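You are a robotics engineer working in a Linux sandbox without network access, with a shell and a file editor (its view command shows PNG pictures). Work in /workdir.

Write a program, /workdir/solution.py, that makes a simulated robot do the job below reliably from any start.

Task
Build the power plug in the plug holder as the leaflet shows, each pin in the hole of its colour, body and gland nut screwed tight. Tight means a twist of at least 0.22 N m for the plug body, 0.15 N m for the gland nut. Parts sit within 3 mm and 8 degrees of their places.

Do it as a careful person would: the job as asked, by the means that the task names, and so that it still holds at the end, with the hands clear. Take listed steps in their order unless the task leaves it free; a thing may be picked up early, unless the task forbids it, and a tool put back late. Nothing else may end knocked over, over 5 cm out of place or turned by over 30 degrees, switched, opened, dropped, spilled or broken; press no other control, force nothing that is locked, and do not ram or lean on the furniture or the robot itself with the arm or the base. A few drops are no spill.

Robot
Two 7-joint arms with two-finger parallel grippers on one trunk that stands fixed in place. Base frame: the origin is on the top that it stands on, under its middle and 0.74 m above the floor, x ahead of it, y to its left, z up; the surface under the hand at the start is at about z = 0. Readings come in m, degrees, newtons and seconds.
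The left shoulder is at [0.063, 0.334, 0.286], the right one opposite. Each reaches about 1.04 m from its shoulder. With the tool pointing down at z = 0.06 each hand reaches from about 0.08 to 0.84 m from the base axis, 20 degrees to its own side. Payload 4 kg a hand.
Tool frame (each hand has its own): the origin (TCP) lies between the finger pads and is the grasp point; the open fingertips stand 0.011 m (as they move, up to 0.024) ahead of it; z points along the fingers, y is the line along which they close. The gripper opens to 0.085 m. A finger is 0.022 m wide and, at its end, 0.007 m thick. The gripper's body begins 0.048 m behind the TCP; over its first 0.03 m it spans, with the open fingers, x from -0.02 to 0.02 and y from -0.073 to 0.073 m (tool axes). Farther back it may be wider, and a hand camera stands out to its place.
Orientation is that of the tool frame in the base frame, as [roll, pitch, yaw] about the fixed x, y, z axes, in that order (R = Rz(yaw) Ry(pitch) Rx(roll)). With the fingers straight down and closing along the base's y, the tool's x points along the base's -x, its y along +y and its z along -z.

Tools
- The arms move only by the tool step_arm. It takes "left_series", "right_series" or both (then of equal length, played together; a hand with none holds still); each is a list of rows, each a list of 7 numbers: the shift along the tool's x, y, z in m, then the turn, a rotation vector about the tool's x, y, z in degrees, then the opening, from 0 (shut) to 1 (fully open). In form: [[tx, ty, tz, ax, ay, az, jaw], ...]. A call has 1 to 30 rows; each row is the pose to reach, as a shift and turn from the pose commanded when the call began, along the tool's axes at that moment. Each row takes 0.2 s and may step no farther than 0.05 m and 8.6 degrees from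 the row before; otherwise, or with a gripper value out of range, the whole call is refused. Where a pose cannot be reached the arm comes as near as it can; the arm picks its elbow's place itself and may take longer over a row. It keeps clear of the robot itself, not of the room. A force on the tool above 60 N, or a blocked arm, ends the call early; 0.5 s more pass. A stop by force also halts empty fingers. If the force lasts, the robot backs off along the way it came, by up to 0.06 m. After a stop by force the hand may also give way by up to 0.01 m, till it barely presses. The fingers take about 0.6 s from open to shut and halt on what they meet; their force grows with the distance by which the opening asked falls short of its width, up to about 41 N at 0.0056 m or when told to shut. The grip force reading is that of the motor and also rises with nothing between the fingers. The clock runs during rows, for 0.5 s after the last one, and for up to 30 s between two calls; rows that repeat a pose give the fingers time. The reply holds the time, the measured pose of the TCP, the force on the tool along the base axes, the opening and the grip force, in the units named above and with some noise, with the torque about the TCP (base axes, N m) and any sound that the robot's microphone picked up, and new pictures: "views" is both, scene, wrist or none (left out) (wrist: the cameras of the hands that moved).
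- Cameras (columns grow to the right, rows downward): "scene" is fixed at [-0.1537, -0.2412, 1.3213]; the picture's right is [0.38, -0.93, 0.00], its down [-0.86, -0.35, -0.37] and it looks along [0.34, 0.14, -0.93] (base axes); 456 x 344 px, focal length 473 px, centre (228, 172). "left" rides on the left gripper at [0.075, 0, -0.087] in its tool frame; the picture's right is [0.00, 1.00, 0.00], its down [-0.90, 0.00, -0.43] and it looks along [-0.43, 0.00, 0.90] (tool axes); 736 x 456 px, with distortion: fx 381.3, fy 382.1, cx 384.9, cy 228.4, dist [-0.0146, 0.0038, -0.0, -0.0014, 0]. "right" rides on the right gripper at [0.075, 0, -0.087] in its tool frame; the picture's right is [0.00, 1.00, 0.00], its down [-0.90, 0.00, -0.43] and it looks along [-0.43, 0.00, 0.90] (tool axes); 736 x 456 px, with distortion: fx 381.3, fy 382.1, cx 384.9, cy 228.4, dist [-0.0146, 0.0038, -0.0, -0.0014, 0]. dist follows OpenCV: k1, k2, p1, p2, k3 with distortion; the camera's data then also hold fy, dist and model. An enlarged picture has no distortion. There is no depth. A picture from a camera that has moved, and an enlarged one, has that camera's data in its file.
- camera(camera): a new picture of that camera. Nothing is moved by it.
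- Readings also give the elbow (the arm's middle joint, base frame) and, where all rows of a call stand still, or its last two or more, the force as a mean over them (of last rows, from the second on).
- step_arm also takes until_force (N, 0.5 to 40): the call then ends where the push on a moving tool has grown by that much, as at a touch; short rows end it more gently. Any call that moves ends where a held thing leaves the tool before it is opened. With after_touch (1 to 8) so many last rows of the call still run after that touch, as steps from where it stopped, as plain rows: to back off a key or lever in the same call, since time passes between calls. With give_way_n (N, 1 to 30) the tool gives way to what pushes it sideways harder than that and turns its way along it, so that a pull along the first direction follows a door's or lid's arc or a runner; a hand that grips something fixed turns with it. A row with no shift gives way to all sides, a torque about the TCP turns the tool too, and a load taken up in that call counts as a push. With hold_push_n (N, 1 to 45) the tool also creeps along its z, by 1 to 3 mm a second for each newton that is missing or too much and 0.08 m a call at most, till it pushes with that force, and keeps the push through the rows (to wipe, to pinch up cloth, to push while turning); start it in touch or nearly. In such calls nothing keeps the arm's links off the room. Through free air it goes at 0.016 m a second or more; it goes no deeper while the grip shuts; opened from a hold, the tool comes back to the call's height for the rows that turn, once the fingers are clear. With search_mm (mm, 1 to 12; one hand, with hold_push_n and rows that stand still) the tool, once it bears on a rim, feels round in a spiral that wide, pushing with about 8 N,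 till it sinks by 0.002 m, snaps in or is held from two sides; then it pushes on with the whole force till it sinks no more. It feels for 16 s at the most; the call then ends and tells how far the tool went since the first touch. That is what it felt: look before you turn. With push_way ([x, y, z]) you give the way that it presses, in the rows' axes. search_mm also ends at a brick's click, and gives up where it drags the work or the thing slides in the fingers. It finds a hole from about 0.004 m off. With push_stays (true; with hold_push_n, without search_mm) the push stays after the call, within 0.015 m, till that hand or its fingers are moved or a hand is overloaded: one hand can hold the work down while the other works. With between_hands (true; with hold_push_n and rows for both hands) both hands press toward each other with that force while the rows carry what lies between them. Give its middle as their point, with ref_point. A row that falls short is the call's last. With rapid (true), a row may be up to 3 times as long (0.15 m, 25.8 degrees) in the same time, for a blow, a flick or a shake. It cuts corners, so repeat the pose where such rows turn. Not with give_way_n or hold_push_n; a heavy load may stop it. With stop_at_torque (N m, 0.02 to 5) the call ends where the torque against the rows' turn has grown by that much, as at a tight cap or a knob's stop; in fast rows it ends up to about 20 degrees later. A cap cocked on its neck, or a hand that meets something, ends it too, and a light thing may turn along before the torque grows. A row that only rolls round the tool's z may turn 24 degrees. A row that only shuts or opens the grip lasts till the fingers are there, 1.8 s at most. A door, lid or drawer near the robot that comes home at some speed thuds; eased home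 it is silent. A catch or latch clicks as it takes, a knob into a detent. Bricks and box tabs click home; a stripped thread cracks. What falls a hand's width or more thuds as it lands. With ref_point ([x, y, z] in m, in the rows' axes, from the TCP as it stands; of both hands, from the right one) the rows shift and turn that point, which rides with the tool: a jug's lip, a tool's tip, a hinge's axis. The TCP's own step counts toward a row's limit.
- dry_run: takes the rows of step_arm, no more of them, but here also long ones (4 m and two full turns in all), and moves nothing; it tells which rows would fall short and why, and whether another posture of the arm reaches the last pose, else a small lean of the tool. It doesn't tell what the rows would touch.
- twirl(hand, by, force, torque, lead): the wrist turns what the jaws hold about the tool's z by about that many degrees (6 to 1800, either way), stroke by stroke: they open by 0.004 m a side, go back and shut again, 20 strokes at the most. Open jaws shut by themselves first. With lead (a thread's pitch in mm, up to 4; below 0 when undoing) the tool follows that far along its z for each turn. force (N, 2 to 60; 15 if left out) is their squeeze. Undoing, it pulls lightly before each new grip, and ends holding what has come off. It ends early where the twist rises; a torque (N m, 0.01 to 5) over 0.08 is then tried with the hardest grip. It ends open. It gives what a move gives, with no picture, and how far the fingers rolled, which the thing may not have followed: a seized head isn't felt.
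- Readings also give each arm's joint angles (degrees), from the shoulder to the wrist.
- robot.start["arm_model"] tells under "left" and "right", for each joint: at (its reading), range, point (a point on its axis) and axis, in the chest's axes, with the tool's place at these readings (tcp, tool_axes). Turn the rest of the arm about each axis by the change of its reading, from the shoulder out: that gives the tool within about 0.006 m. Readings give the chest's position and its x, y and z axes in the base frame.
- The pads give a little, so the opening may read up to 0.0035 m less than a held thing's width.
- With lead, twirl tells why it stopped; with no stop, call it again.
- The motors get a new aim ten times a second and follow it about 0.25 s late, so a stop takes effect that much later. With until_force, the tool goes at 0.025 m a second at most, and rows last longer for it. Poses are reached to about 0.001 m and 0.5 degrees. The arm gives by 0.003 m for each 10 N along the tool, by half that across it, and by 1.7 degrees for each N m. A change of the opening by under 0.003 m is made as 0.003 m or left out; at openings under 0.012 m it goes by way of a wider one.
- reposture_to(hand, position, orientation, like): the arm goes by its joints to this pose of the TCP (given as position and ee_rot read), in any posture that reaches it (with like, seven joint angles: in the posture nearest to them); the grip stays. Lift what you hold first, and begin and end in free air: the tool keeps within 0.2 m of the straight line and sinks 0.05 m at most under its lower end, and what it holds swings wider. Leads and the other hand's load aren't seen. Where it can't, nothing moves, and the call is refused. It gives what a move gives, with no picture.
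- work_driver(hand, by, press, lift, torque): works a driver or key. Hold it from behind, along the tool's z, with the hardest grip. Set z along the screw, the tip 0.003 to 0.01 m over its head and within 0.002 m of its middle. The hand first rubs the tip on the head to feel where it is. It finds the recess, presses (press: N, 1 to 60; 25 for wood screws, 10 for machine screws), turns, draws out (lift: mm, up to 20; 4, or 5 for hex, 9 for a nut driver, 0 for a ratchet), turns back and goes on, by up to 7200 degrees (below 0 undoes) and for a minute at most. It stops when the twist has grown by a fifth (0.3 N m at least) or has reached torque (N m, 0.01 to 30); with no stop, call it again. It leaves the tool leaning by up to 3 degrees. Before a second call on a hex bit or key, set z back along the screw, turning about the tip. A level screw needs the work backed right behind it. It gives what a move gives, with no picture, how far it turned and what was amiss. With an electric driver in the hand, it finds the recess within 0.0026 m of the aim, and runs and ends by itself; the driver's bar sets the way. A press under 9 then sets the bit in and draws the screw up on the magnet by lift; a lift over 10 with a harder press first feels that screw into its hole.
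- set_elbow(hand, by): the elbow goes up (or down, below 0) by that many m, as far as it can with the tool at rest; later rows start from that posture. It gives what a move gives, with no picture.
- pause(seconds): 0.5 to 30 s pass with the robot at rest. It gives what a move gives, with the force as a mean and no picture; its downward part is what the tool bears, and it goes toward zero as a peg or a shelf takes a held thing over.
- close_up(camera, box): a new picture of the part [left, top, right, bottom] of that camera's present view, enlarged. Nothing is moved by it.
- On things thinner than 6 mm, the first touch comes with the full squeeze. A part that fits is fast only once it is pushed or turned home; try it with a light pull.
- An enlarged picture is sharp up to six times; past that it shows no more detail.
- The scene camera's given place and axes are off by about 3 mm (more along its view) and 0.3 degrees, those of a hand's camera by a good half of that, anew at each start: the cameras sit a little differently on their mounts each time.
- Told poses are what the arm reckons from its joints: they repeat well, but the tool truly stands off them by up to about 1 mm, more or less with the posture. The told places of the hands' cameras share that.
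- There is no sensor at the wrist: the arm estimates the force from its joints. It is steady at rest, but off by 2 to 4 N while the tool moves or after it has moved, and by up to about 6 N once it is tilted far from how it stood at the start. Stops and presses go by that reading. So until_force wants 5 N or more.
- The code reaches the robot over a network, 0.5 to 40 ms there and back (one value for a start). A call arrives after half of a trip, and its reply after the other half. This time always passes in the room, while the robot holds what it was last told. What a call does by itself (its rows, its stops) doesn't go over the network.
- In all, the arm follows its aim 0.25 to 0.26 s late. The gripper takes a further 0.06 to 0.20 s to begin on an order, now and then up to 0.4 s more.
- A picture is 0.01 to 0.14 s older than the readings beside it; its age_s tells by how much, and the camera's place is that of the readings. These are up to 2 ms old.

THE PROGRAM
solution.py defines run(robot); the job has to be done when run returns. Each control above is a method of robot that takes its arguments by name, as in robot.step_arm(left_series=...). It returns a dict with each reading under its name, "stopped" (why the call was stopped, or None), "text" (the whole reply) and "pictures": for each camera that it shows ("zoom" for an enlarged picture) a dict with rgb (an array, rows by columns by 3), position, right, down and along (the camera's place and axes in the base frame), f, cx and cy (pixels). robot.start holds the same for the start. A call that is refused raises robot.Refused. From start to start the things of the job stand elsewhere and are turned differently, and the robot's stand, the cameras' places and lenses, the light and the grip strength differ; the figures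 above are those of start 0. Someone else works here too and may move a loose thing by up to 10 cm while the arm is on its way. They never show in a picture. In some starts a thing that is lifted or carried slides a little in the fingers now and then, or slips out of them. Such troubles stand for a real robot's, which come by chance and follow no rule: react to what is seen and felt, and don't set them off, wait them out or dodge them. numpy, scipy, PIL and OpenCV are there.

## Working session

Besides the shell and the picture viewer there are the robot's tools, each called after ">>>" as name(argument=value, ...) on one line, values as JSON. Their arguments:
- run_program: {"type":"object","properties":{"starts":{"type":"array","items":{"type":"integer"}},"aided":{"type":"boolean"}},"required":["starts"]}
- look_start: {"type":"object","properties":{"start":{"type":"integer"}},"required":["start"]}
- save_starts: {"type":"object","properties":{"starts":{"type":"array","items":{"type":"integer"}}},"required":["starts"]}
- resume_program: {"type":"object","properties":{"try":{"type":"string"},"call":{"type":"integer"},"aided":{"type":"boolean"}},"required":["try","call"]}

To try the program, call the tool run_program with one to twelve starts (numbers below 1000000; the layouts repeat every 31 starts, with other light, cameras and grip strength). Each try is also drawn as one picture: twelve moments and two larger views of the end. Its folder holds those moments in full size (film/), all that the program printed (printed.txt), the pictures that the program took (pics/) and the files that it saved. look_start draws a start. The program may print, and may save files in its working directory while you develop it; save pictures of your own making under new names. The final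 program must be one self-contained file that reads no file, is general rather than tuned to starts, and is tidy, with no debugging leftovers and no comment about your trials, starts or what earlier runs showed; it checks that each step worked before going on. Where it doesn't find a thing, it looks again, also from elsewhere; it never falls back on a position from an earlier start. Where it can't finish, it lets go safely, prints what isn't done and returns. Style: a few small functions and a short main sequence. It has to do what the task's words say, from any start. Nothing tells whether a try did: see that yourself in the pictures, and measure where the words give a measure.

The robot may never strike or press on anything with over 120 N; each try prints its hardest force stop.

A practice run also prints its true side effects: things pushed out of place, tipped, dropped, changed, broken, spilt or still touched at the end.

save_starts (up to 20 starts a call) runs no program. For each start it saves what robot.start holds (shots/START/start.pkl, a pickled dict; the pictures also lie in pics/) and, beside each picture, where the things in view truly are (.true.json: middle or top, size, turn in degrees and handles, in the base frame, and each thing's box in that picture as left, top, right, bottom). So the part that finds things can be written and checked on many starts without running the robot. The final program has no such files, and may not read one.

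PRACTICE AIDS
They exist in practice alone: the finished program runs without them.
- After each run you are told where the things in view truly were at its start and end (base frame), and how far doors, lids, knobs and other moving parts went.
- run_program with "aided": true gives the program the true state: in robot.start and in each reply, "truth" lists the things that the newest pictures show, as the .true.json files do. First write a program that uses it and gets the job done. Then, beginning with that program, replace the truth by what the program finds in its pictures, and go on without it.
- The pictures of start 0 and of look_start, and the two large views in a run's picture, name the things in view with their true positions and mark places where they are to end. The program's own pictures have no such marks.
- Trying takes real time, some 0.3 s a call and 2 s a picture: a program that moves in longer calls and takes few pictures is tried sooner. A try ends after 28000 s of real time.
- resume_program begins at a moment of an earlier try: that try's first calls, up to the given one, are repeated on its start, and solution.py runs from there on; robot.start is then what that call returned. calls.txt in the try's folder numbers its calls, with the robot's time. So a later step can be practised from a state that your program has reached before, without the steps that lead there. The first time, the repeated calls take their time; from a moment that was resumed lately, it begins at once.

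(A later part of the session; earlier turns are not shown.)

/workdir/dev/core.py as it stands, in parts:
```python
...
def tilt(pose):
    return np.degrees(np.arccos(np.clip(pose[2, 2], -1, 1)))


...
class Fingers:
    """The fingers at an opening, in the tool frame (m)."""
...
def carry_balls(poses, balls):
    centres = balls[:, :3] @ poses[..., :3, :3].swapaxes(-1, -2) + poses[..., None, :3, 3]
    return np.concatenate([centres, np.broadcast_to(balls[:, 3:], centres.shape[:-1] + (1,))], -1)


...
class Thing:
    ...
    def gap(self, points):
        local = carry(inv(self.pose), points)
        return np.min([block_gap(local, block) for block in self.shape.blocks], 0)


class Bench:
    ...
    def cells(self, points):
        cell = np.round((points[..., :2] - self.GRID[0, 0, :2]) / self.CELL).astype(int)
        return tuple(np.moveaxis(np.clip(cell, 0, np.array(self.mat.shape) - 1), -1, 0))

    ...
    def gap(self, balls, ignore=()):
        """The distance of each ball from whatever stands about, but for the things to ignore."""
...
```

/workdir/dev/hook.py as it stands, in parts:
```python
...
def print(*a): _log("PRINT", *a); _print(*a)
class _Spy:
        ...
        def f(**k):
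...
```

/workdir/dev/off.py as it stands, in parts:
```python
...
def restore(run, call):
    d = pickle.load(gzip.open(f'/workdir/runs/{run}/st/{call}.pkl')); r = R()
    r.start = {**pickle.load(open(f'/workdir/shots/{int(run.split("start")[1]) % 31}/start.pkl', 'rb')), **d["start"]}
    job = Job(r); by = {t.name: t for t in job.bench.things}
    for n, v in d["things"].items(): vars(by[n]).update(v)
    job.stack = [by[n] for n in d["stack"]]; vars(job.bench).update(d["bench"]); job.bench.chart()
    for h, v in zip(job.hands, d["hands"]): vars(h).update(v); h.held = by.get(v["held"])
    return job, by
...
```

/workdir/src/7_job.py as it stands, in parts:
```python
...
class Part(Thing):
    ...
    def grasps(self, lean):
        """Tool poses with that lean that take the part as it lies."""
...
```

```bash
cd /workdir; tail -22 runs/050_start27/log.txt | cut -c1-220; echo; awk '$1>=200' runs/050_start6/log.txt | cut -c1-220 | tail -50
```

```text
1115.6 #598 plan blue pin left lean 15 yaw -195 cost 1.13 at [114.27 -45.24  27.22] [2.3s]
1115.6 #598    travel left glide  0.0s [ 47. -27. -43.  48.  72. 110. -31.] off [-22. -43.  87.  13.]
1115.6 #598 LOST blue pin true [103. -42.   5.] yaw 166 tilt 86
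1115.6 #598 STATE build_in retainer
1115.6 #598 plan retainer left lean -30 yaw -253 cost 1.86 at [ 40.81 452.59  26.29] [2.2s]
1115.6 #598    travel left glide  0.0s [ 47. -27. -43.  48.  72. 110. -31.] off [ 174.  -13.   61. -192.]
1115.6 #598 PRINT Trying again: no clear route for the right arm.
1115.6 #598 plan retainer left lean -30 yaw -253 cost 1.86 at [ 40.81 452.59  26.29] [2.2s]
1115.6 #598    travel left glide  0.0s [ 47. -27. -43.  48.  72. 110. -31.] off [ 174.  -13.   61. -192.]
1115.6 #598 PRINT Trying again: no clear route for the right arm.
1115.6 #598 plan retainer left lean -30 yaw -253 cost 1.86 at [ 40.81 452.59  26.29] [2.2s]
1115.6 #598    travel left glide  0.0s [ 47. -27. -43.  48.  72. 110. -31.] off [ 174.  -13.   61. -192.]
1115.6 #598 PRINT Trying again: no clear route for the right arm.
1115.6 #598 plan retainer left lean -30 yaw -253 cost 1.86 at [ 40.81 452.59  26.29] [2.3s]
1115.6 #598    travel left glide  0.0s [ 47. -27. -43.  48.  72. 110. -31.] off [ 174.  -13.   61. -192.]
1115.6 #598 PRINT Trying again: no clear route for the right arm.
1115.6 #598 plan retainer left lean -30 yaw -253 cost 1.86 at [ 40.81 452.59  26.29] [2.2s]
1115.6 #598    travel left glide  0.0s [ 47. -27. -43.  48.  72. 110. -31.] off [ 174.  -13.   61. -192.]
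1115.6 #598 LOST retainer true [ 43. 449.   6.] yaw 160 tilt 0
1115.6 #598 PRINT Not done: blue pin, retainer, ring, body, cage, grommet, nut, because no clear route for the right arm.
1115.6 #598 PRINT The right hand stays where it is: no clear route for the right arm.
1115.6 #598 END 179.743937668

 353.3 #158    travel right glide  6.7s [ 65.  27.  -8.  62. -21.  99. 106.] off [ -7. -13.   5.  -4.]
 381.8 #169    travel left JOINTS  27.5s [  2. -42. -10. 118.  17.  94. -67.] off [-3. -1. -1.  2.]
 382.8 #171 search 7 green pin [  57. -377.    7.] tilt 90; true [ 130. -149.   49.] yaw 179 tilt 0  [[0.2, 2.3, -1.3], [-0.4, 0.9, 0.4]] [5.0s]
 382.8 #171 plan green pin None [0.4s]
 382.8 #171 plan green pin None [0.4s]
 382.8 #171 PRINT Trying again: neither hand has room there.
 382.8 #171 plan green pin None [0.4s]
 382.8 #171 PRINT Trying again: neither hand has room there.
 382.8 #171 plan green pin None [0.4s]
 382.8 #171 PRINT Trying again: neither hand has room there.
 382.8 #171 plan green pin None [0.4s]
 382.8 #171 PRINT Trying again: neither hand has room there.
 382.8 #171 plan green pin None [0.4s]
 382.8 #171 LOST green pin true [ 130. -149.   49.] yaw 179 tilt 0
 382.8 #171 STATE build_in brown pin
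 382.8 #171 plan brown pin left lean 15 yaw -240 cost 0.47 at [129.59 -33.66  98.5 ] [2.5s]
 393.8 #172    travel left glide  11.0s [ 53.  32. -35.  92.  12.  75. -30.] off [-21. -33.  15. -16.]
 394.8 #174 sight brown pin True o34 [0.76] [ 0.1  0.3  0.  -0.1  0.1 -0. ] [130.  -33.8  47.8] yaw 0.0 tilt 0 true [130. -34.  48.] yaw -180 tilt 0 [0.1s]
 396.8 #177 sight brown pin True o35 [0.8] [ 0.1  0.2  0.  -0.   0.1  0. ] [130.1 -33.6  47.8] yaw 0.0 tilt 0 true [130. -34.  48.] yaw -180 tilt 0 [0.1s]
 402.8 #181 DROP brown pin [ 65.  98. 174.]
 409.1 #184    travel left glide  6.3s [ 55.  18. -38. 125.   7.  56. -37.] off [  7. -33.   6. -42.]
 409.1 #184 PRINT Trying again: the brown pin slipped out of the fingers.
 409.1 #184 STATE find_again brown pin
 419.0 #188    travel left JOINTS  9.9s [ 131.   -6.    4.  102.   21.   99. -126.] off [-8. -7. -0.  1.]
 420.0 #190 search 1 brown pin [50. 95.  7.] tilt 90; true [49. 96.  5.] yaw 155 tilt 86  [[0.2, 2.3, -1.3], [-0.4, 0.9, 0.4]] [1.3s]
 420.0 #190 plan brown pin left lean -60 yaw -204 cost 1.50 at [  2.4  116.31  22.63] [1.2s]
 442.0 #195    travel left JOINTS  22.0s [145.  58. -31. 121.  48.  82. 164.] off [-2. -3.  1. -2.]
 443.0 #197 sight brown pin True o37 [0.75, 0.28] [ 0.4 -0.7 -0.   0.3  0.1  0. ] [50.  95.6  6.3] yaw 155.4 tilt 90 true [49. 96.  5.] yaw 155 tilt 86 [0.1s]
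 445.0 #200 sight brown pin True o38 [0.77] [ 0.   0.1  0.2  0.1 -0.5 -0. ] [49.8 95.6  6.3] yaw 155.3 tilt 90 true [49. 96.  5.] yaw 155 tilt 86 [0.1s]
 450.4 #204    travel left JOINTS brown pin 0.0s [138.  64. -31. 129.  59.  77. 156.] off [ 51. -37.  47. 139.]
 450.4 #204 PRINT Trying again: no clear route for the left arm.
 450.4 #204    travel left JOINTS brown pin 0.0s [138.  64. -31. 129.  59.  77. 156.] off [ 78. -26.  53. 150.]
 450.4 #204 PRINT Trying again: no clear route for the left arm.
 450.4 #204    travel left JOINTS brown pin 0.0s [138.  64. -31. 129.  59.  77. 156.] off [101. -28.  63. 163.]
 450.4 #204 PRINT Trying again: no clear route for the left arm.
 450.4 #204 set_down TROUBLE there is no room to set the brown pin down 
 450.4 #204 PRINT Trying again: there is no room to set the brown pin down.
 450.4 #204 set_down TROUBLE there is no room to set the brown pin down 
 450.4 #204 PRINT Trying again: there is no room to set the brown pin down.
 450.4 #204 set_down TROUBLE there is no room to set the brown pin down 
 450.4 #204 PRINT Trying again: there is no room to set the brown pin down.
 450.4 #204 set_down TROUBLE there is no room to set the brown pin down 
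 450.4 #204 PRINT Trying again: there is no room to set the brown pin down.
 450.4 #204 set_down TROUBLE there is no room to set the brown pin down 
 450.4 #204 LOST brown pin true [49. 96. 28.] yaw 155 tilt 87
 450.4 #204 set_down TROUBLE there is no room to set the brown pin down 
 450.4 #204 PRINT Not done: green pin, brown pin, black pin, grey pin, blue pin, retainer, ring, body, cage, grommet, nut, because there is no room to set the brown pin down.
 450.4 #204 set_down TROUBLE there is no room to set the brown pin down 
 450.4 #204 PRINT The left hand stays where it is: there is no room to set the brown pin down.
 450.4 #204 END 120.365605183
```

```bash
cd /workdir; awk '$1>=462' runs/050_start22/log.txt | cut -c1-200 | head -48; echo; awk '$1>=905 && $1<=1140' runs/050_start25/log.txt | cut -c1-200; grep -h " check .* True" runs/050*/log.txt | awk '{$1="";$2="";print}' | cut -c7-62 | sort | awk '{k=$1; c[k]++; if (c[k]<=4) print}'
```

```text
 462.3 #267 DROP black pin [ 191. -171.  132.]
 468.2 #270    travel left glide  5.9s [ 72.  35.  -6.  91.   5.  54. -54.] off [ 19.  -5.   5. -15.]
 468.2 #270 PRINT Trying again: the black pin slipped out of the fingers.
 468.2 #270 STATE find_again black pin
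 472.6 #272    travel left glide  4.4s [ 94.  23.   2.  68.  24.  90. -93.] off [ 2.  3. -1.  1.]
 478.9 #275    travel left glide  5.3s [ 38.  32. -38.  60.  -6.  93.  89.] off [-13. -26.  13.  -9.]
 485.3 #278    travel left glide  5.4s [ 87.  43.  11.  33.  18.  99. -76.] off [ 3. 10. -7.  2.]
 486.4 #280 search 3 black pin [ 147. -304.    7.] tilt 90; true [ 144. -304.    5.] yaw -176 tilt 87  [[-0.2, -1.6, 2.5], [-0.7, 0.3, 1.8]] [1.6s]
 486.4 #280 plan black pin left lean 15 yaw -174 cost 0.99 at [ 176.05 -301.08   27.22] [1.9s]
 491.2 #281    travel left JOINTS  4.8s [ 70.  58.  -3.  49. -12.  77. -74.] off [-0. -1.  0. -0.]
 492.2 #283 sight black pin True o60 [0.63, 0.24] [ 0.2 -0.4  4.3  0.3  0.5  0. ] [ 142.9 -304.     6.5] yaw -174.5 tilt 91 true [ 144. -304.    5.] yaw -176 tilt 87 [0.1s]
 494.3 #286 sight black pin True o61 [0.66] [ 0.2  0.   0.4  0.1 -0.3  0. ] [ 142.4 -304.1    6.2] yaw -174.6 tilt 90 true [ 144. -304.    5.] yaw -176 tilt 87 [0.1s]
 502.6 #291    travel left glide black pin 3.1s [ 86.  41.  -8. 101. -16.  39. -79.] off [-5. -8.  7. -6.]
 505.8 #292    step_arm STOP stopped in row 12 (left hand): until_force [-1.2  0.   1.9] z 0.0269 []
 505.8 #292    let_go black pin part at [268.4 258.6 -15.9  -0.7  89.5   0. ] [-1.2  0.   1.9]
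 508.7 #294 set_down  [0.3s]
 508.7 #294 plan black pin left lean -60 yaw -180 cost 1.16 at [-111.96 -140.     22.63] [2.1s]
 512.1 #295    travel left JOINTS  3.4s [ 87.  36.  -7.  99. -15.  46. -82.] off [-50.  -7. -54.  59.]
 512.1 #295 PRINT Trying again: no clear route for the left arm.
 512.1 #295 plan black pin left lean 45 yaw -0 cost 1.14 at [-106.66 -140.     25.89] [1.9s]
 512.1 #295    travel left JOINTS  0.0s [ 87.  36.  -7.  99. -15.  46. -82.] off [ -46.   -7.  -46. -121.]
 512.1 #295 PRINT Trying again: no clear route for the left arm.
 512.1 #295 plan black pin left lean -45 yaw -180 cost 1.17 at [-106.66 -140.     25.89] [1.8s]
 512.1 #295    travel left JOINTS  0.0s [ 87.  36.  -7.  99. -15.  46. -82.] off [-49. -15. -41.  56.]
 512.1 #295 PRINT Trying again: no clear route for the left arm.
 512.1 #295 plan black pin right lean 45 yaw -0 cost 1.29 at [-106.66 -140.     25.89] [1.7s]
 542.0 #301    travel right JOINTS  29.9s [ 47. -27. -43.  49.  72. 110. -31.] off [-100.  -29.   48.  -36.]
 542.0 #301 PRINT Trying again: no clear route for the right arm.
 542.0 #301 plan black pin right lean 30 yaw -0 cost 1.20 at [-100.54 -140.     27.46] [1.5s]
 542.0 #301    travel right JOINTS  0.0s [ 47. -27. -43.  49.  72. 110. -31.] off [-103.  -41.   56.  -48.]
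 542.0 #301 PRINT Trying again: no clear route for the right arm.
 542.0 #301 plan black pin right lean -30 yaw -180 cost 1.44 at [-100.54 -140.     27.46] [1.4s]
 542.0 #301    travel right JOINTS  0.0s [ 47. -27. -43.  49.  72. 110. -31.] off [-118.  -62.   65.  120.]
 542.0 #301 PRINT Trying again: no clear route for the right arm.
 542.0 #301 plan black pin left lean 30 yaw -0 cost 1.35 at [-100.54 -140.     27.46] [1.3s]
 558.5 #302    travel left JOINTS  16.5s [ 48. -27. -42.  49.  72. 110. -31.] off [-88. -61.  60. -84.]
 558.5 #302 PRINT Trying again: no clear route for the left arm.
 558.5 #302 plan black pin right lean -60 yaw -180 cost 2.34 at [-111.96 -140.     22.63] [1.3s]
 564.4 #303    travel right JOINTS  5.9s [ 47. -27. -43.  49.  72. 110. -31.] off [-116.  -49.   57.  133.]
 564.4 #303 PRINT Trying again: no clear route for the right arm.
 564.4 #303 plan black pin right lean -45 yaw -180 cost 2.51 at [-106.66 -140.     25.89] [1.1s]
 564.4 #303    travel right JOINTS  0.0s [ 47. -27. -43.  49.  72. 110. -31.] off [ -83.    0.   34. -198.]
 564.4 #303 LOST black pin true [ -58. -139.    5.] yaw 179 tilt 87
 564.4 #303 STATE build_in grey pin
 564.4 #303 plan grey pin left lean 0 yaw -270 cost 0.23 at [ 230.49 -172.39   96.43] [0.4s]
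 583.9 #308    travel left JOINTS  19.5s [70. 35. -2. 78.  1. 68. 18.] off [-0. -0.  0.  0.]
 584.9 #310 sight grey pin True o62 [0.77] [-0.3 -0.2  0.1 -0.1  0.1  0. ] [ 230.3 -172.6   47.8] yaw 0.0 tilt 0 true [ 230. -172.   48.] yaw -180 tilt 0 [0.1s]
 587.0 #313 sight grey pin True o63 [0.78] [-0.1  0.2  0.1 -0.1 -0.  -0. ] [ 230.1 -172.4   47.9] yaw 0.0 tilt 0 true [ 230. -172.   48.] yaw -180 tilt 0 [0.1s]

 907.9 #470    travel right glide  5.2s [  64.   34.   -6.   92.    4.   55. -100.] off [-5. -8.  5. -5.]
 908.9 #472 sight_stack o104 [0.66] [ 0.1 -0.1 -0.7  0.1  0.3 -0.3] [0.7s]
 922.3 #478 unhook  [0.8s]
 926.2 #479    travel right glide  3.9s [ 44.  40. -40.  91.  29.  60.  14.] off [-21. -36.  26. -22.]
 927.3 #481 sight_stack o105 [0.57] [-0.1  0.  -0.1  0.5 -0.5  0.1] [0.7s]
 927.3 #482 check ring True tint 0.97 absent body 0.15 tint 0.36 o106 [0.53, 0.33, 0.43, 0.38, 0.4, 0.31, 0.35, 0.4, 0.33] [ 0.8 -0.   0.1  2.5  1.3 -0. ] [ 0.7  0.1  0.1  2.5  1.3 -0. ] true [240. 12
 929.8 #483    travel right glide  2.5s [ 46.  38. -36.  90.  25.  60.   0.] off [-21. -34.  24. -20.]
 930.8 #485 sight_stack o107 [0.59] [ 0.3  0.2  0.2  0.1 -0.1  0. ] [0.7s]
 938.5 #489 press_home True  ring [240. 125.  61.] yaw 19 tilt 0 [0.9s]
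 938.5 #489 STATE build_in body
 938.5 #489 plan body None [0.0s]
 938.5 #489 plan body None [0.1s]
 942.2 #491    travel right glide  3.7s [ 64.  63. -15.  34.  28.  64. -37.] off [ -4. -15.  15.  -5.]
 943.3 #493 sight body True o108 [0.66] [-0.9  0.9  1.7  0.6 -0.5  0. ] [437.2 408.3  30.4] yaw 97.0 tilt 89 true [437. 408.  30.] yaw -3 tilt 90 [0.1s]
 943.3 #493 STATE shove body
 972.1 #503    travel left JOINTS  28.8s [-36.  33. -49. 113.  34.  49. 148.] off [ 0. -0.  0. -0.]
 978.7 #505    step_arm STOP stopped in row 21 (left hand): until_force [-0.2  0.1  2.2] z 0.035 []
 980.2 #506 shove body to [437. 408.  30.] left lean 0 yaw -0 cost -2.03 at [437.17 438.26  25.9 ] [4.5s]
 980.2 #506 STATE find_again body
 988.3 #509    travel left glide  8.1s [-59. -13. -28. 106. -20.  64.  35.] off [-32. -23.  -9.  11.]
 989.3 #511 search 1 body [432. 409.  29.] tilt 90; true [433. 409.  30.] yaw 96 tilt 90  [[-1.2, 0.5, 2.3], [-2.2, 1.2, -0.1]] [0.5s]
 989.3 #511 plan body None [0.1s]
 992.2 #512    travel left glide  2.9s [-56.  17. -23. 125. -31.  36.  98.] off [-12. -14.   6.  -6.]
 993.2 #514 sight body True o110 [0.67, 0.27] [-0.9 -0.6  0.4 -0.5 -0.3 -0. ] [432.8 409.   30.4] yaw 96.2 tilt 90 true [433. 409.  30.] yaw 96 tilt 90 [0.1s]
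 993.2 #514 STATE shove body
1002.9 #515    travel left glide  9.7s [-32.  30. -42. 114.  27.  46. 155.] off [ 5.  8. -6.  6.]
1009.2 #517    step_arm STOP stopped in row 21 (left hand): until_force [ 1.6 -0.2  2.6] z 0.037 []
1010.8 #518 shove body to [433. 409.  30.] left lean 0 yaw -0 cost -2.92 at [432.79 439.    25.9 ] [4.7s]
1010.8 #518 STATE find_again body
1019.8 #521    travel left glide  9.0s [-53. -12. -24. 106. -19.  64.  34.] off [-26. -19.  -8.   9.]
1020.9 #523 search 1 body [433. 409.  29.] tilt 90; true [433. 409.  29.] yaw 96 tilt 90  [[-1.2, 0.5, 2.3], [-2.2, 1.2, -0.1]] [0.5s]
1020.9 #523 plan body None [0.1s]
1023.9 #524    travel left glide  3.0s [-51.  16. -18. 125. -34.  37. 101.] off [-7. -8.  3. -2.]
1024.9 #526 sight body True o112 [0.67, 0.26] [-0.7  0.2  0.3 -0.5 -0.3  0. ] [432.8 409.1  30.2] yaw 96.3 tilt 90 true [433. 409.  29.] yaw 96 tilt 90 [0.1s]
1024.9 #526 STATE shove body
1034.5 #527    travel left glide  9.6s [-29.  28. -37. 115.  24.  44. 158.] off [ 8. 12. -9.  9.]
1040.8 #529    step_arm STOP stopped in row 21 (left hand): until_force [0.8 0.6 2.6] z 0.0367 []
1042.3 #530 shove body to [433. 409.  30.] left lean 0 yaw -0 cost -2.91 at [432.77 439.12  25.9 ] [4.6s]
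1042.3 #530 STATE find_again body
1050.5 #533    travel left glide  8.2s [-49. -12. -21. 106. -18.  64.  32.] off [-22. -16.  -6.   7.]
1051.5 #535 search 1 body [433. 408.  29.] tilt 90; true [433. 409.  29.] yaw 97 tilt 90  [[-1.2, 0.5, 2.3], [-2.2, 1.2, -0.1]] [0.4s]
1051.5 #535 plan body None [0.1s]
1055.1 #536    travel left glide  3.6s [-47.  16. -13. 125. -35.  37. 102.] off [-3. -4.  1. -1.]
1056.2 #538 sight body True o114 [0.67, 0.27] [-0.9 -0.   0.9 -0.9 -0.2  0. ] [433.1 409.3  30.4] yaw 96.6 tilt 90 true [433. 409.  29.] yaw 97 tilt 90 [0.1s]
1056.2 #538 STATE shove body
1065.2 #539    travel left glide  9.0s [-26.  28. -33. 114.  22.  44. 160.] off [ 10.  16. -12.  12.]
1071.7 #541    step_arm STOP stopped in row 21 (left hand): until_force [ 0.3 -0.2  2.2] z 0.0365 []
1073.3 #542 shove body to [433. 409.  30.] left lean 0 yaw -0 cost -2.92 at [433.11 439.26  25.9 ] [4.8s]
1073.3 #542 STATE find_again body
1086.8 #546    travel left JOINTS  13.5s [-27. -11.  -5. 106. -12.  62.  26.] off [-1. -0. -0.  1.]
1087.8 #548 search 1 body [432. 409.  29.] tilt 90; true [433. 409.  29.] yaw 97 tilt 90  [[-1.2, 0.5, 2.3], [-2.2, 1.2, -0.1]] [1.3s]
1087.8 #548 plan body left lean 30 yaw -82 cost 1.42 at [433.32 400.95  43.58] [0.4s]
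1092.8 #549    travel left glide  5.0s [-33.  30.   6. 105. -32.  65. -40.] off [ 5.  8. -4.  4.]
1093.8 #551 sight body True o116 [0.53, 0.23] [-0.3 -1.1  0.1  0.8 -0.  -0. ] [433.4 409.1  29.8] yaw 96.8 tilt 90 true [433. 409.  29.] yaw 97 tilt 90 [0.2s]
1096.0 #554 sight body True o117 [0.55] [ 0.1  0.  -0.1 -0.1 -0.2 -0. ] [433.4 409.   29.8] yaw 96.9 tilt 90 true [433. 409.  29.] yaw 97 tilt 90 [0.1s]
1102.7 #558 DROP body [434. 401. 120.]
1107.8 #561    travel left glide  5.1s [-30.  30.   4. 109. -33.  60. -42.] off [  32.   30.  -26. -200.]
1107.8 #561 PRINT Trying again: the body slipped out of the fingers.
1107.8 #561 STATE find_again body
1113.6 #563    travel left glide  5.8s [-23. -12.  -4. 107. -10.  62.  22.] off [ 4.  2.  1. -1.]
1114.6 #565 search 1 body [434. 398.  29.] tilt 90; true [435. 400.  29.] yaw 20 tilt 109  [[-1.2, 0.5, 2.3], [-2.2, 1.2, -0.1]] [0.5s]
1114.6 #565 plan body None [0.1s]
1117.6 #566    travel left glide  3.0s [-28.  15.   8. 126. -42.  41. 109.] off [15. 18. -6.  6.]
1118.6 #568 sight body True o119 [0.41, 0.23] [-1.3 -0.7  1.   0.7  5.  -0. ] [434.6 399.5  30.8] yaw 96.9 tilt 95 true [435. 400.  29.] yaw 20 tilt 109 [0.2s]
1118.6 #568 STATE shove body
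1127.8 #569    travel left glide  9.2s [-17.  26. -22. 115.  14.  42. 167.] off [ 18.  27. -19.  19.]
1134.5 #571    step_arm STOP stopped in row 21 (left hand): until_force [0.8 0.7 2.5] z 0.0319 []
1136.0 #572 shove body to [435. 399.  31.] left lean 0 yaw -0 cost -2.91 at [434.64 429.45  25.9 ] [4.8s]
1136.0 #572 STATE find_again body
k black pin True tint 0.99 absent grey 0.13 tint 0.70 o6
k black pin True tint 1.00 absent grey 0.14 tint 1.00 o6
k black pin True tint 1.00 absent grey 0.15 tint 1.00 o8
k black pin True tint 1.00 absent grey 0.16 tint 1.00 o8
```

```bash
cd /workdir; awk '$1>=205 && $1<=300' runs/050_start6/log.txt | cut -c1-220 | head -24; echo; awk '$1>=1032' runs/050_start27/log.txt | cut -c1-200 | head -24; grep -h " check .* True" runs/050*/log.txt | grep -v " pin " | sed 's/.* check //' | cut -c1-52 | sort | awk '{k=$1; c[k]++; if (c[k]<=5) print}'; cd dev; cat > t9.py <<'EOF'
from off import *
job, by = restore("050_start25", 489); B = job.bench; p = by["body"]
print(p.centre, tilt(p.pose))
for y in (0.32, 0.36, 0.4, 0.44, 0.48): print(y, [next(round(x, 2) for x in np.arange(0.2, 0.9, 0.01) if f[B.cells(np.array([x, y]))] < 0) for f in B.fences[:2]], B.mat[B.cells(np.c_[np.arange(0.44, 0.56, 0.01), np.full(13, y)[:len(np.arange(0.44, 0.56, 0.01))]])].astype(int))
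for lean in (0, 30, -30, 45):
    for t in p.grasps(lean):
        balls = np.vstack([Fingers(o).balls() for o in (p.width, p.loose)]); g = B.gap(carry_balls(t, balls), [p]); print(lean, g.min().round(4), balls[g.argmin()] * 1000)
EOF
python3 t9.py; grep -A12 '"parts carton"' ../shots/25/pics/*scene.true.json | head -40
```

```text
 217.3 #85     travel left JOINTS  25.9s [143.  42. -41. 132.  40.  72. 164.] off [-2. -3.  1. -2.]
 218.3 #87  sight carrier True o17 [0.74, 0.82, 0.74, 0.72] [ 0.  -0.   0.2  0.   0.   0.1] [ 13.5 179.7  14.4] yaw -128.4 tilt 0 true [ 13. 179.  15.] yaw -128 tilt 0 [0.9s]
 218.3 #87  plan carrier right lean -45 yaw 7 cost 2.86 at [ 23.8  180.91  43.51] [1.3s]
 252.1 #98     travel right JOINTS  33.8s [ 63.  55.  -7.  74. -34.  78. 133.] off [-2. -5.  3. -2.]
 253.1 #100 sight carrier True o18 [0.93, 0.93, 0.83, 0.83] [ 0. -0. -0.  0.  0.  0.] [ 13.8 180.1  14. ] yaw -128.4 tilt 0 true [ 13. 179.  15.] yaw -128 tilt 0 [0.9s]
 255.9 #103 sight carrier True o19 [0.93] [ 0.1  0.   0.   0.   0.  -0. ] [ 13.7 180.   14. ] yaw -128.4 tilt 0 true [ 13. 179.  15.] yaw -128 tilt 0 [0.1s]
 264.1 #108    travel right glide carrier 2.8s [ 43.  40.  -3. 106. -60.  52. 135.] off [ 1.  2. -1.  1.]
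 265.1 #110 sight_held carrier o20 [0.86, 0.85, 0.86, 0.85, 0.85] [ 0.7  0.7  0.5 -0.1 -0.1 -0.2] right lean -45 yaw -45 cost 0.12 at [147.31 218.89 100.73] 0.0444 [0.2s]
 265.1 #111 sight_stack o21 [0.69] [-0.8  0.9 -0.7  0.2  0.1  0.1] [0.2s]
 269.6 #113    let_go carrier part at [ 0.1 -0.4  0.2 -0.1 -0.1  0. ] [-1.9 -2.7  7.6]
 272.2 #115 insert o22 [0.72] [-0.  -0.  -0.   0.   0.   0.1] [0.5s]
 272.2 #115    travel right JOINTS  0.0s [ 54.  41.  -7. 103. -64.  44. 127.] off [-27.  -5. -65. 210.]
 272.2 #115 check TROUBLE no clear route for the right arm 
 272.2 #115 PRINT Trying again: no clear route for the right arm.
 290.9 #120    travel right JOINTS  18.7s [ 83.  43.   2.  77.  -2.  60. -95.] off [ 0.  0. -0.  0.]
 291.9 #122 sight_stack o23 [0.69] [ 1.3 -0.7  0.2 -0.1 -0.1 -0.1] [0.2s]
 291.9 #123 check carrier True tint 0.99 absent green 0.14 tint 0.48 o24 [0.86, 0.86, 0.21] [-0.5 -0.1 -7.7  0.3  0.3  0.1] [-0.5 -0.1  0.2  0.3  0.3  0.1] true [139. 225.  69.] yaw -180 tilt 0 [0.8s]
 291.9 #123 STATE build_in green pin
 291.9 #123 plan green pin right lean 15 yaw -105 cost 0.29 at [ 129.8  -148.57  100.62] [2.0s]
 297.2 #124    travel right glide  5.3s [ 52.   8. -21. 123.   4.  65.   0.] off [-13. -14.   2.  -2.]
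 298.2 #126 sight green pin True o25 [0.81] [-0.7 -0.6 -0.1  0.   0.2 -0. ] [ 129.3 -148.7   48.8] yaw 0.0 tilt 0 true [ 130. -148.   49.] yaw -180 tilt 0 [0.1s]

1032.7 #552    step_arm STOP stopped in row 18 (right hand): the held thing left the tool [ 2.6  3.4 -1. ] z 0.1221 []
1032.7 #552    travel right glide  4.2s [ 34.  41.  -1. 115. -64.  58. 112.] off [ -2. -11.  13. -36.]
1032.7 #552 PRINT Trying again: the grey pin slipped out of the fingers.
1032.7 #552 STATE find_again grey pin
1039.1 #554    travel right glide  6.4s [116.  13.  35.  83.  17.  82. -84.] off [27. 35. -8.  7.]
1040.2 #556 search 1 grey pin [130.  70.   7.] tilt 90; true [130.  71.   5.] yaw -156 tilt 86  [[-2.0, 1.8, 1.7], [-1.9, -0.2, 2.6]] [0.4s]
1040.2 #556 plan grey pin right lean -45 yaw 28 cost 1.24 at [171.46  92.36  25.89] [1.1s]
1054.9 #558    travel right JOINTS  14.7s [ 56.  64.  -5.  56. -18. 100. 152.] off [-2. -4.  3. -2.]
1056.0 #560 sight grey pin True o103 [0.78, 0.25] [ 0.4  0.6 -0.2  0.3 -1.8 -0. ] [129.8  70.8   6.3] yaw 27.8 tilt 88 true [130.  71.   5.] yaw -156 tilt 86 [0.1s]
1058.1 #563 sight grey pin True o104 [0.74] [ 0.1  0.1 -0.8  0.   3.6  0. ] [129.1  70.5   6.1] yaw 27.8 tilt 92 true [130.  71.   5.] yaw -156 tilt 86 [0.1s]
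1070.4 #569    travel right glide grey pin 7.5s [ 76.  39.  39.  96. -66.  84. -44.] off [ 25.  40. -17.  12.]
1071.4 #571 sight_held grey pin o105 [0.59, 0.62, 0.66, 0.5, 0.74] [ 0.5 -0.1 -3.5 -0.2  1.7  0.2] right lean 44 yaw -211 cost 0.24 at [219.03 273.06 131.24] 0.0104 [0.2s]
1071.4 #572 sight_stack o106 [0.57] [ 0.5 -0.6 -0.9 -0.3  0.1 -0.9] [0.5s]
1078.2 #574    let_go grey pin part at [ -0.1   0.2  20.6  -0.   -0.  -28.9] [ 3.3  2.4 -0.8]
1080.9 #576 insert o107 [0.77] [ 0.  -0.   0.1  0.  -0.  -0.9] [0.7s]
1083.3 #577    travel right glide  2.4s [ 97.  55.  46.  60. -37.  78. -43.] off [ 18.  44. -36.  20.]
1084.3 #579 sight_stack o108 [0.72] [ 0.1  0.7 -0.4  0.3 -0.3  1.1] [0.4s]
1084.3 #580 check grey pin True tint 1.00 absent blue  0.25 tint 0.84 o109 [0.68, 0.53, 0.34] [ 0.   0.   0.8 -0.1  0.  -0. ] [-0.  -0.   0.8 -0.1  0.  -0. ] true [202. 284.  63.] yaw -75 tilt 0 [0.7s
1084.3 #580 STATE build_in blue pin
1084.3 #580 plan blue pin right lean 30 yaw -180 cost 0.15 at [185.64 -60.54  98.74] [2.7s]
1090.2 #581    travel right glide  5.9s [ 73.  30.  47. 108. -34.  83. -11.] off [ 32.  47. -14.  19.]
1091.2 #583 sight blue pin True o110 [0.83] [-0.4  0.3 -0.1 -0.  -0.  -0. ] [179.2 -60.3  47.7] yaw -0.1 tilt 0 true [180. -60.  48.] yaw -180 tilt 0 [0.1s]
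1093.3 #586 sight blue pin True o111 [0.85] [-0.1  0.1  0.2  0.  -0.   0. ] [179.1 -60.2  47.9] yaw -0.1 tilt 0 true [180. -60.  48.] yaw -180 tilt 0 [0.1s]
1098.7 #590 DROP blue pin [136. -37. 126.]
body True  o118 [0.66, 0.68, 0.49] [ 0.4 -0.2 -7.7 -
body True  o285 [0.65, 0.64, 0.37] [-1.2  0.1 -0.4  
body True tint 1.00 absent cage 0.31 tint 0.57 o121 
body True tint 1.00 absent cage 0.36 tint 0.59 o288 
cage True tint 0.91 absent gromm 0.49 tint 0.52 o296
cage True tint 0.93 absent gromm 0.51 tint 0.45 o128
carrier True tint 0.98 absent green 0.14 tint 0.73 o
carrier True tint 0.98 absent green 0.26 tint 1.00 o
carrier True tint 0.99 absent green 0.14 tint 0.48 o
carrier True tint 1.00 absent green 0.24 tint 0.46 o
carrier True tint 1.00 absent green 0.26 tint 0.58 o
grommet True tint 1.00 absent nut 0.12 tint 0.00 o30
grommet True tint 1.00 absent nut 0.14 tint 0.00 o13
nut True  o143 [0.87, 0.87, 0.21] [ 0.6  0.1 -0.6 -0
nut True  o146 [0.88, 0.88, 0.21] [ 1.2  0.5  0.1  0
nut True  o313 [0.87, 0.86, 0.22] [ 0.3 -0.4 -0.5 -0
nut True  o316 [0.85, 0.85, 0.24] [ 0.2 -1.1  0.7 -0
retainer True tint 1.00 absent ring 0.48 tint 0.01 o
retainer True tint 1.00 absent ring 0.51 tint 0.01 o
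retainer True tint 1.00 absent ring 0.51 tint 0.27 o
ring True tint 0.97 absent body 0.15 tint 0.36 o106 
ring True tint 1.00 absent body 0.20 tint 0.28 o273 
shell True tint 1.00 absent carri 0.23 tint 0.15 o16
shell True tint 1.00 absent carri 0.25 tint 0.14 o27
shell True tint 1.00 absent carri 0.27 tint 0.09 o25
shell True tint 1.00 absent carri 0.27 tint 0.12 o20
shell True tint 1.00 absent carri 0.28 tint 0.12 o33
[0.44 0.41 0.03] 89.99999999999999
0.32 [np.float64(0.52), np.float64(0.59)] [1 1 1 1 1 1 1 1 0 0 0 0 0]
0.36 [np.float64(0.52), np.float64(0.59)] [1 1 1 1 1 1 1 1 0 0 0 0 0]
0.4 [np.float64(0.5), np.float64(0.57)] [1 1 1 1 1 1 0 0 0 0 0 0 0]
0.44 [np.float64(0.51), np.float64(0.58)] [1 1 1 1 1 1 1 0 0 0 0 0 0]
0.48 [np.float64(0.51), np.float64(0.58)] [1 1 1 1 1 1 1 0 0 0 0 0 0]
0 -0.033 [  0. -56. -75.  23.]
0 -0.033 [  0.  56. -75.  23.]
30 -0.024 [  50.  -26. -146.   34.]
30 -0.0089 [  0.    55.15 -35.3   23.  ]
-30 -0.0089 [  0.   -55.15 -35.3   23.  ]
-30 -0.013 [  0.    55.15 -35.3   23.  ]
45 -0.064 [  50.  -26. -146.   34.]
45 -0.003 [  0.  56. -75.  23.]
{"time_s": 0.0, "things": [{"name": "plug shell", "centre": [0.141, 0.053, 0.032], "size": [0.059, 0.062, 0.064], "yaw": -92.0, "tilt": 0, "foot_top_z": [0.0, 0.064], "box": [192, 204, 212, 227]}, {"name": "contact carrier", "centre": [0.129, 0.19, 0.015], "size": [0.045, 0.047, 0.03], "yaw": -9.0, "tilt": 0, "foot_top_z": [0.0, 0.03], "box": [151, 205, 167, 221]}, {"name": "pin retainer", "centre": [0.265, 0.422, 0.006], "size": [0.048, 0.048, 0.012], "yaw": -109.0, "tilt": 0, "foot_top_z": [0.0, 0.012], "box": [93, 156, 109, 171]}, {"name": "sealing ring", "centre": [0.26, 0.33, 0.004], "size": [0.059, 0.059, 0.008], "yaw": 98.0, "tilt": 0, "foot_top_z": [0.0, 0.008], "box": [118, 160, 136, 178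]}, {"name": "clamping cage", "centre": [0.454, -0.206, 0.012], "size": [0.028, 0.028, 0.024], "yaw": -56.0, "tilt": 0, "foot_top_z": [0.0, 0.024], "box": [289, 132, 298, 143]}, {"name": "cable grommet", "centre": [0.398, 0.069, 0.013], "size": [0.027, 0.027, 0.025], "yaw": -162.0, "tilt": 0, "foot_top_z": [0.0, 0.025], "box": [207, 136, 215, 145]}, {"name": "plug body", "centre": [0.437, 0.408, 0.03], "size": [0.059, 0.059, 0.079], "yaw": 87.0, "tilt": 90, "foot_top_z": [0.0, 0.059], "box": [102, 106, 130, 124]}, {"name": "gland nut", "centre": [0.415, -0.006, 0.017], "size": [0.045, 0.045, 0.033], "yaw": 91.0, "tilt": 0, "foot_top_z": [0.0, 0.033], "box": [227, 132, 241, 147]}, {"name": "leaflet", "centre": [0.57, 0.07, 0.133], "size": [0.42, 0.193, 0.265], "yaw": -87.0, "tilt": 0, "foot_top_z": [0.0, 0.265], "box": [146, 29, 292, 127]}, {"name": "parts carton", "centre": [0.605, -0.34, 0.075], "size": [0.28, 0.2, 0.15], "yaw": -92.0, "tilt": 0, "foot_top_z": [0.0, 0.15], "box": [292, 49, 381, 135]}]}
```

View /workdir/runs/050_start25/film.png

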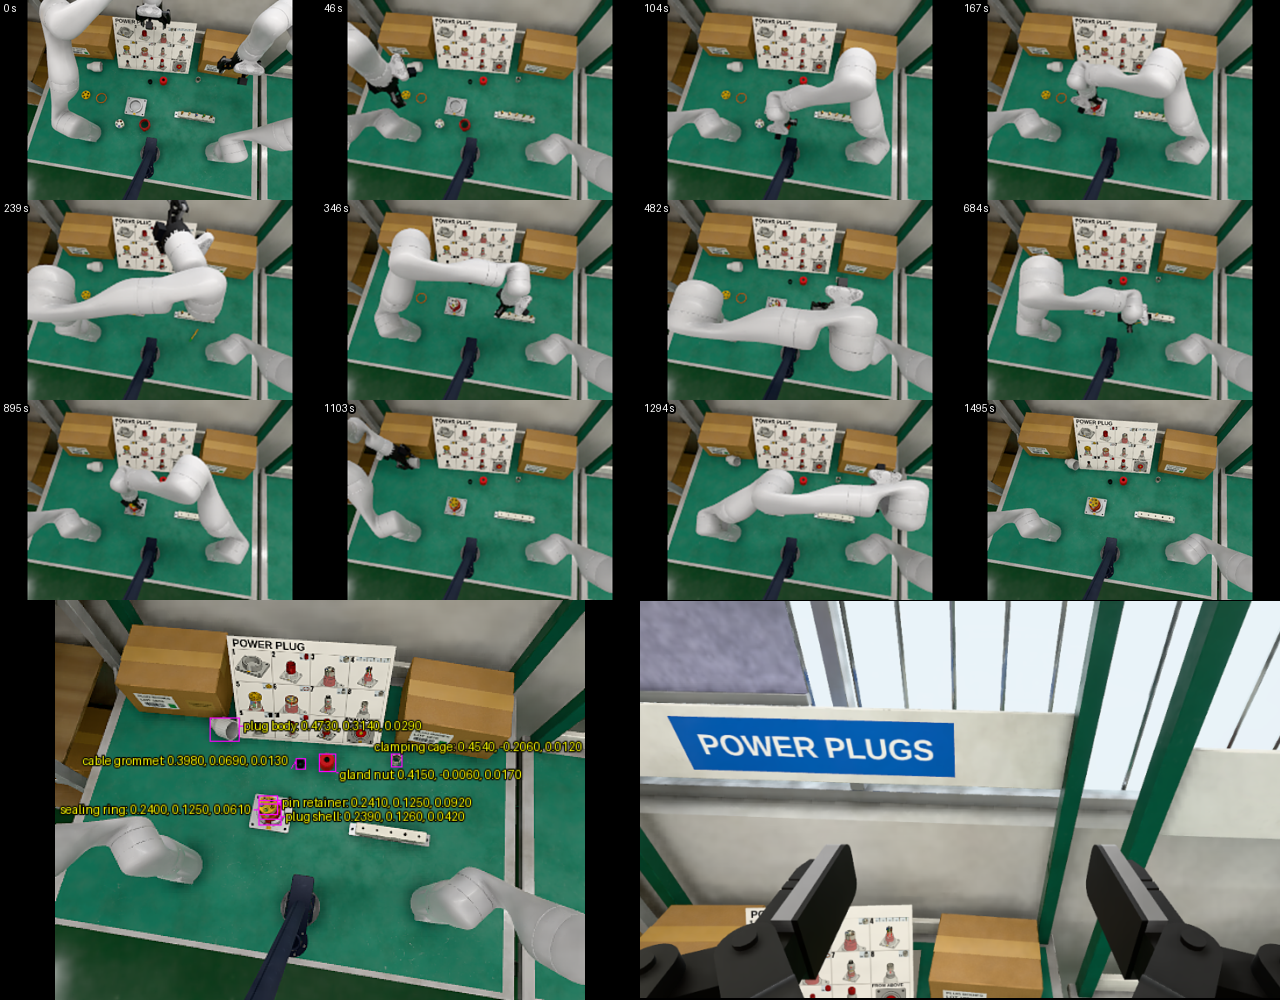

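```bash
cd /workdir; awk '$1>=298 && $1<=345' runs/050_start6/log.txt | cut -c1-220 | head -12; echo; awk '$1>=1098' runs/050_start27/log.txt | cut -c1-200 | head -10; awk '$1>=1210 && $1<1470' runs/050_start25/log.txt | grep -v travel | cut -c1-200 | head -12
```

```text
 298.2 #126 sight green pin True o25 [0.81] [-0.7 -0.6 -0.1  0.   0.2 -0. ] [ 129.3 -148.7   48.8] yaw 0.0 tilt 0 true [ 130. -148.   49.] yaw -180 tilt 0 [0.1s]
 300.1 #129 sight green pin True o26 [0.8] [ 0.1  0.1 -0.2  0.   0.1 -0. ] [ 129.4 -148.6   48.6] yaw 0.0 tilt 0 true [ 130. -148.   49.] yaw -180 tilt 0 [0.1s]
 305.9 #133 DROP green pin [ 170. -156.  139.]
 311.0 #136    travel right glide  5.1s [ 44.  17. -15. 131.   8.  46.  -3.] off [-33. -17.  25. 109.]
 311.0 #136 PRINT Trying again: the green pin slipped out of the fingers.
 311.0 #136 STATE find_again green pin
 316.1 #138    travel right glide  5.1s [ 45. -24. -29. 111.  12.  83. -74.] off [-56. -30. -13.  26.]
 323.3 #142    travel right glide  6.2s [ 57.   2.  28.  94. -14. 105. 150.] off [22. 23. -0.  2.]
 330.6 #146    travel right glide  6.3s [ 20. -32.  -9. 117.   7.  73. -28.] off [-3. -1. -1.  2.]
 337.9 #150    travel right glide  6.3s [ 74.  -9.  23. 104. -16. 100. 128.] off [35. 29.  2. -6.]

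1098.7 #590 DROP blue pin [136. -37. 126.]
1104.0 #593    travel right glide  5.3s [ 89.  31.  46. 123. -48.  64. -23.] off [14. 34. -4. 61.]
1104.0 #593 PRINT Trying again: the blue pin slipped out of the fingers.
1104.0 #593 STATE find_again blue pin
1108.9 #595    travel right glide  4.9s [133.  -7.  22. 103.  28.  85. -94.] off [34. 30.  3. -5.]
1109.9 #597 search 1 blue pin [104. -42.   7.] tilt 90; true [103. -42.   5.] yaw 166 tilt 86  [[-2.0, 1.8, 1.7], [-1.9, -0.2, 2.6]] [0.3s]
1109.9 #597 plan blue pin left lean 15 yaw -195 cost 1.13 at [114.27 -45.24  27.22] [2.4s]
1115.6 #598 REFUSED right from [131.6, -6.8, 20.6, 91.5, 27.4, 94.7, -89.0] [0.1006, -0.0265, 0.45] to [106.0, -32.0, -4.0, 102.0, 73.0, 84.0, -142.0] [0.278, -0.112, 0.685] other [47.0, -27.0, -43.0,
1115.6 #598    travel left glide  5.7s [ 47. -27. -43.  48.  72. 110. -31.] off [-22. -43.  87.  13.]
1115.6 #598 PRINT Trying again: reposture_to was refused: it found no way there; nothing moved.
1210.6 #597 shove body to [441. 401.  26.] left lean 0 yaw 15 cost -2.94 at [440.73 401.25  25.9 ] [4.8s]
1210.6 #597 STATE find_again body
1219.7 #602 search 1 body [456. 350.  29.] tilt 90; true [457. 349.  29.] yaw 27 tilt 109  [[-1.2, 0.5, 2.3], [-2.2, 1.2, -0.1]] [0.5s]
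1219.7 #602 plan body None [0.0s]
1223.5 #605 sight body True o125 [0.38, 0.18] [-1.1 -0.2 -1.7  1.4  3.7 -0. ] [456.2 348.8  30.6] yaw 94.3 tilt 94 true [457. 349.  29.] yaw 27 tilt 109 [0.1s]
1223.5 #605 STATE shove body
1261.0 #619 SHORT [-0.4 -0.1 12.5  0.1  0.1  0.2] time: 1261.0 left_position: [0.1548, 0.3121, 0.8769] left_ee_rot: [-172.8, -82.1, -9.6] left_ft_force: [0.1, -1.5, 0.5] left_torque: [0.01, 0.03, 0.35
1261.0 #619 shove body to [446. 379.  28.] right lean -45 yaw -180 cost -1.25 at [446.32 378.75  27.9 ] [2.5s]
1261.0 #619 STATE find_again body
1331.4 #653 search 7 body [475. 429.  29.] tilt 90; true [477. 432.  29.] yaw 5 tilt 108  [[-1.2, 0.5, 2.3], [-2.2, 1.2, -0.1]] [12.9s]
1331.4 #653 plan body None [0.0s]
1339.2 #656 sight body True o133 [0.34, 0.21] [-0.7 -0.7  3.3  2.   3.4 -0. ] [476.5 431.6  30.2] yaw 71.0 tilt 93 true [477. 432.  29.] yaw 5 tilt 108 [0.1s]
```

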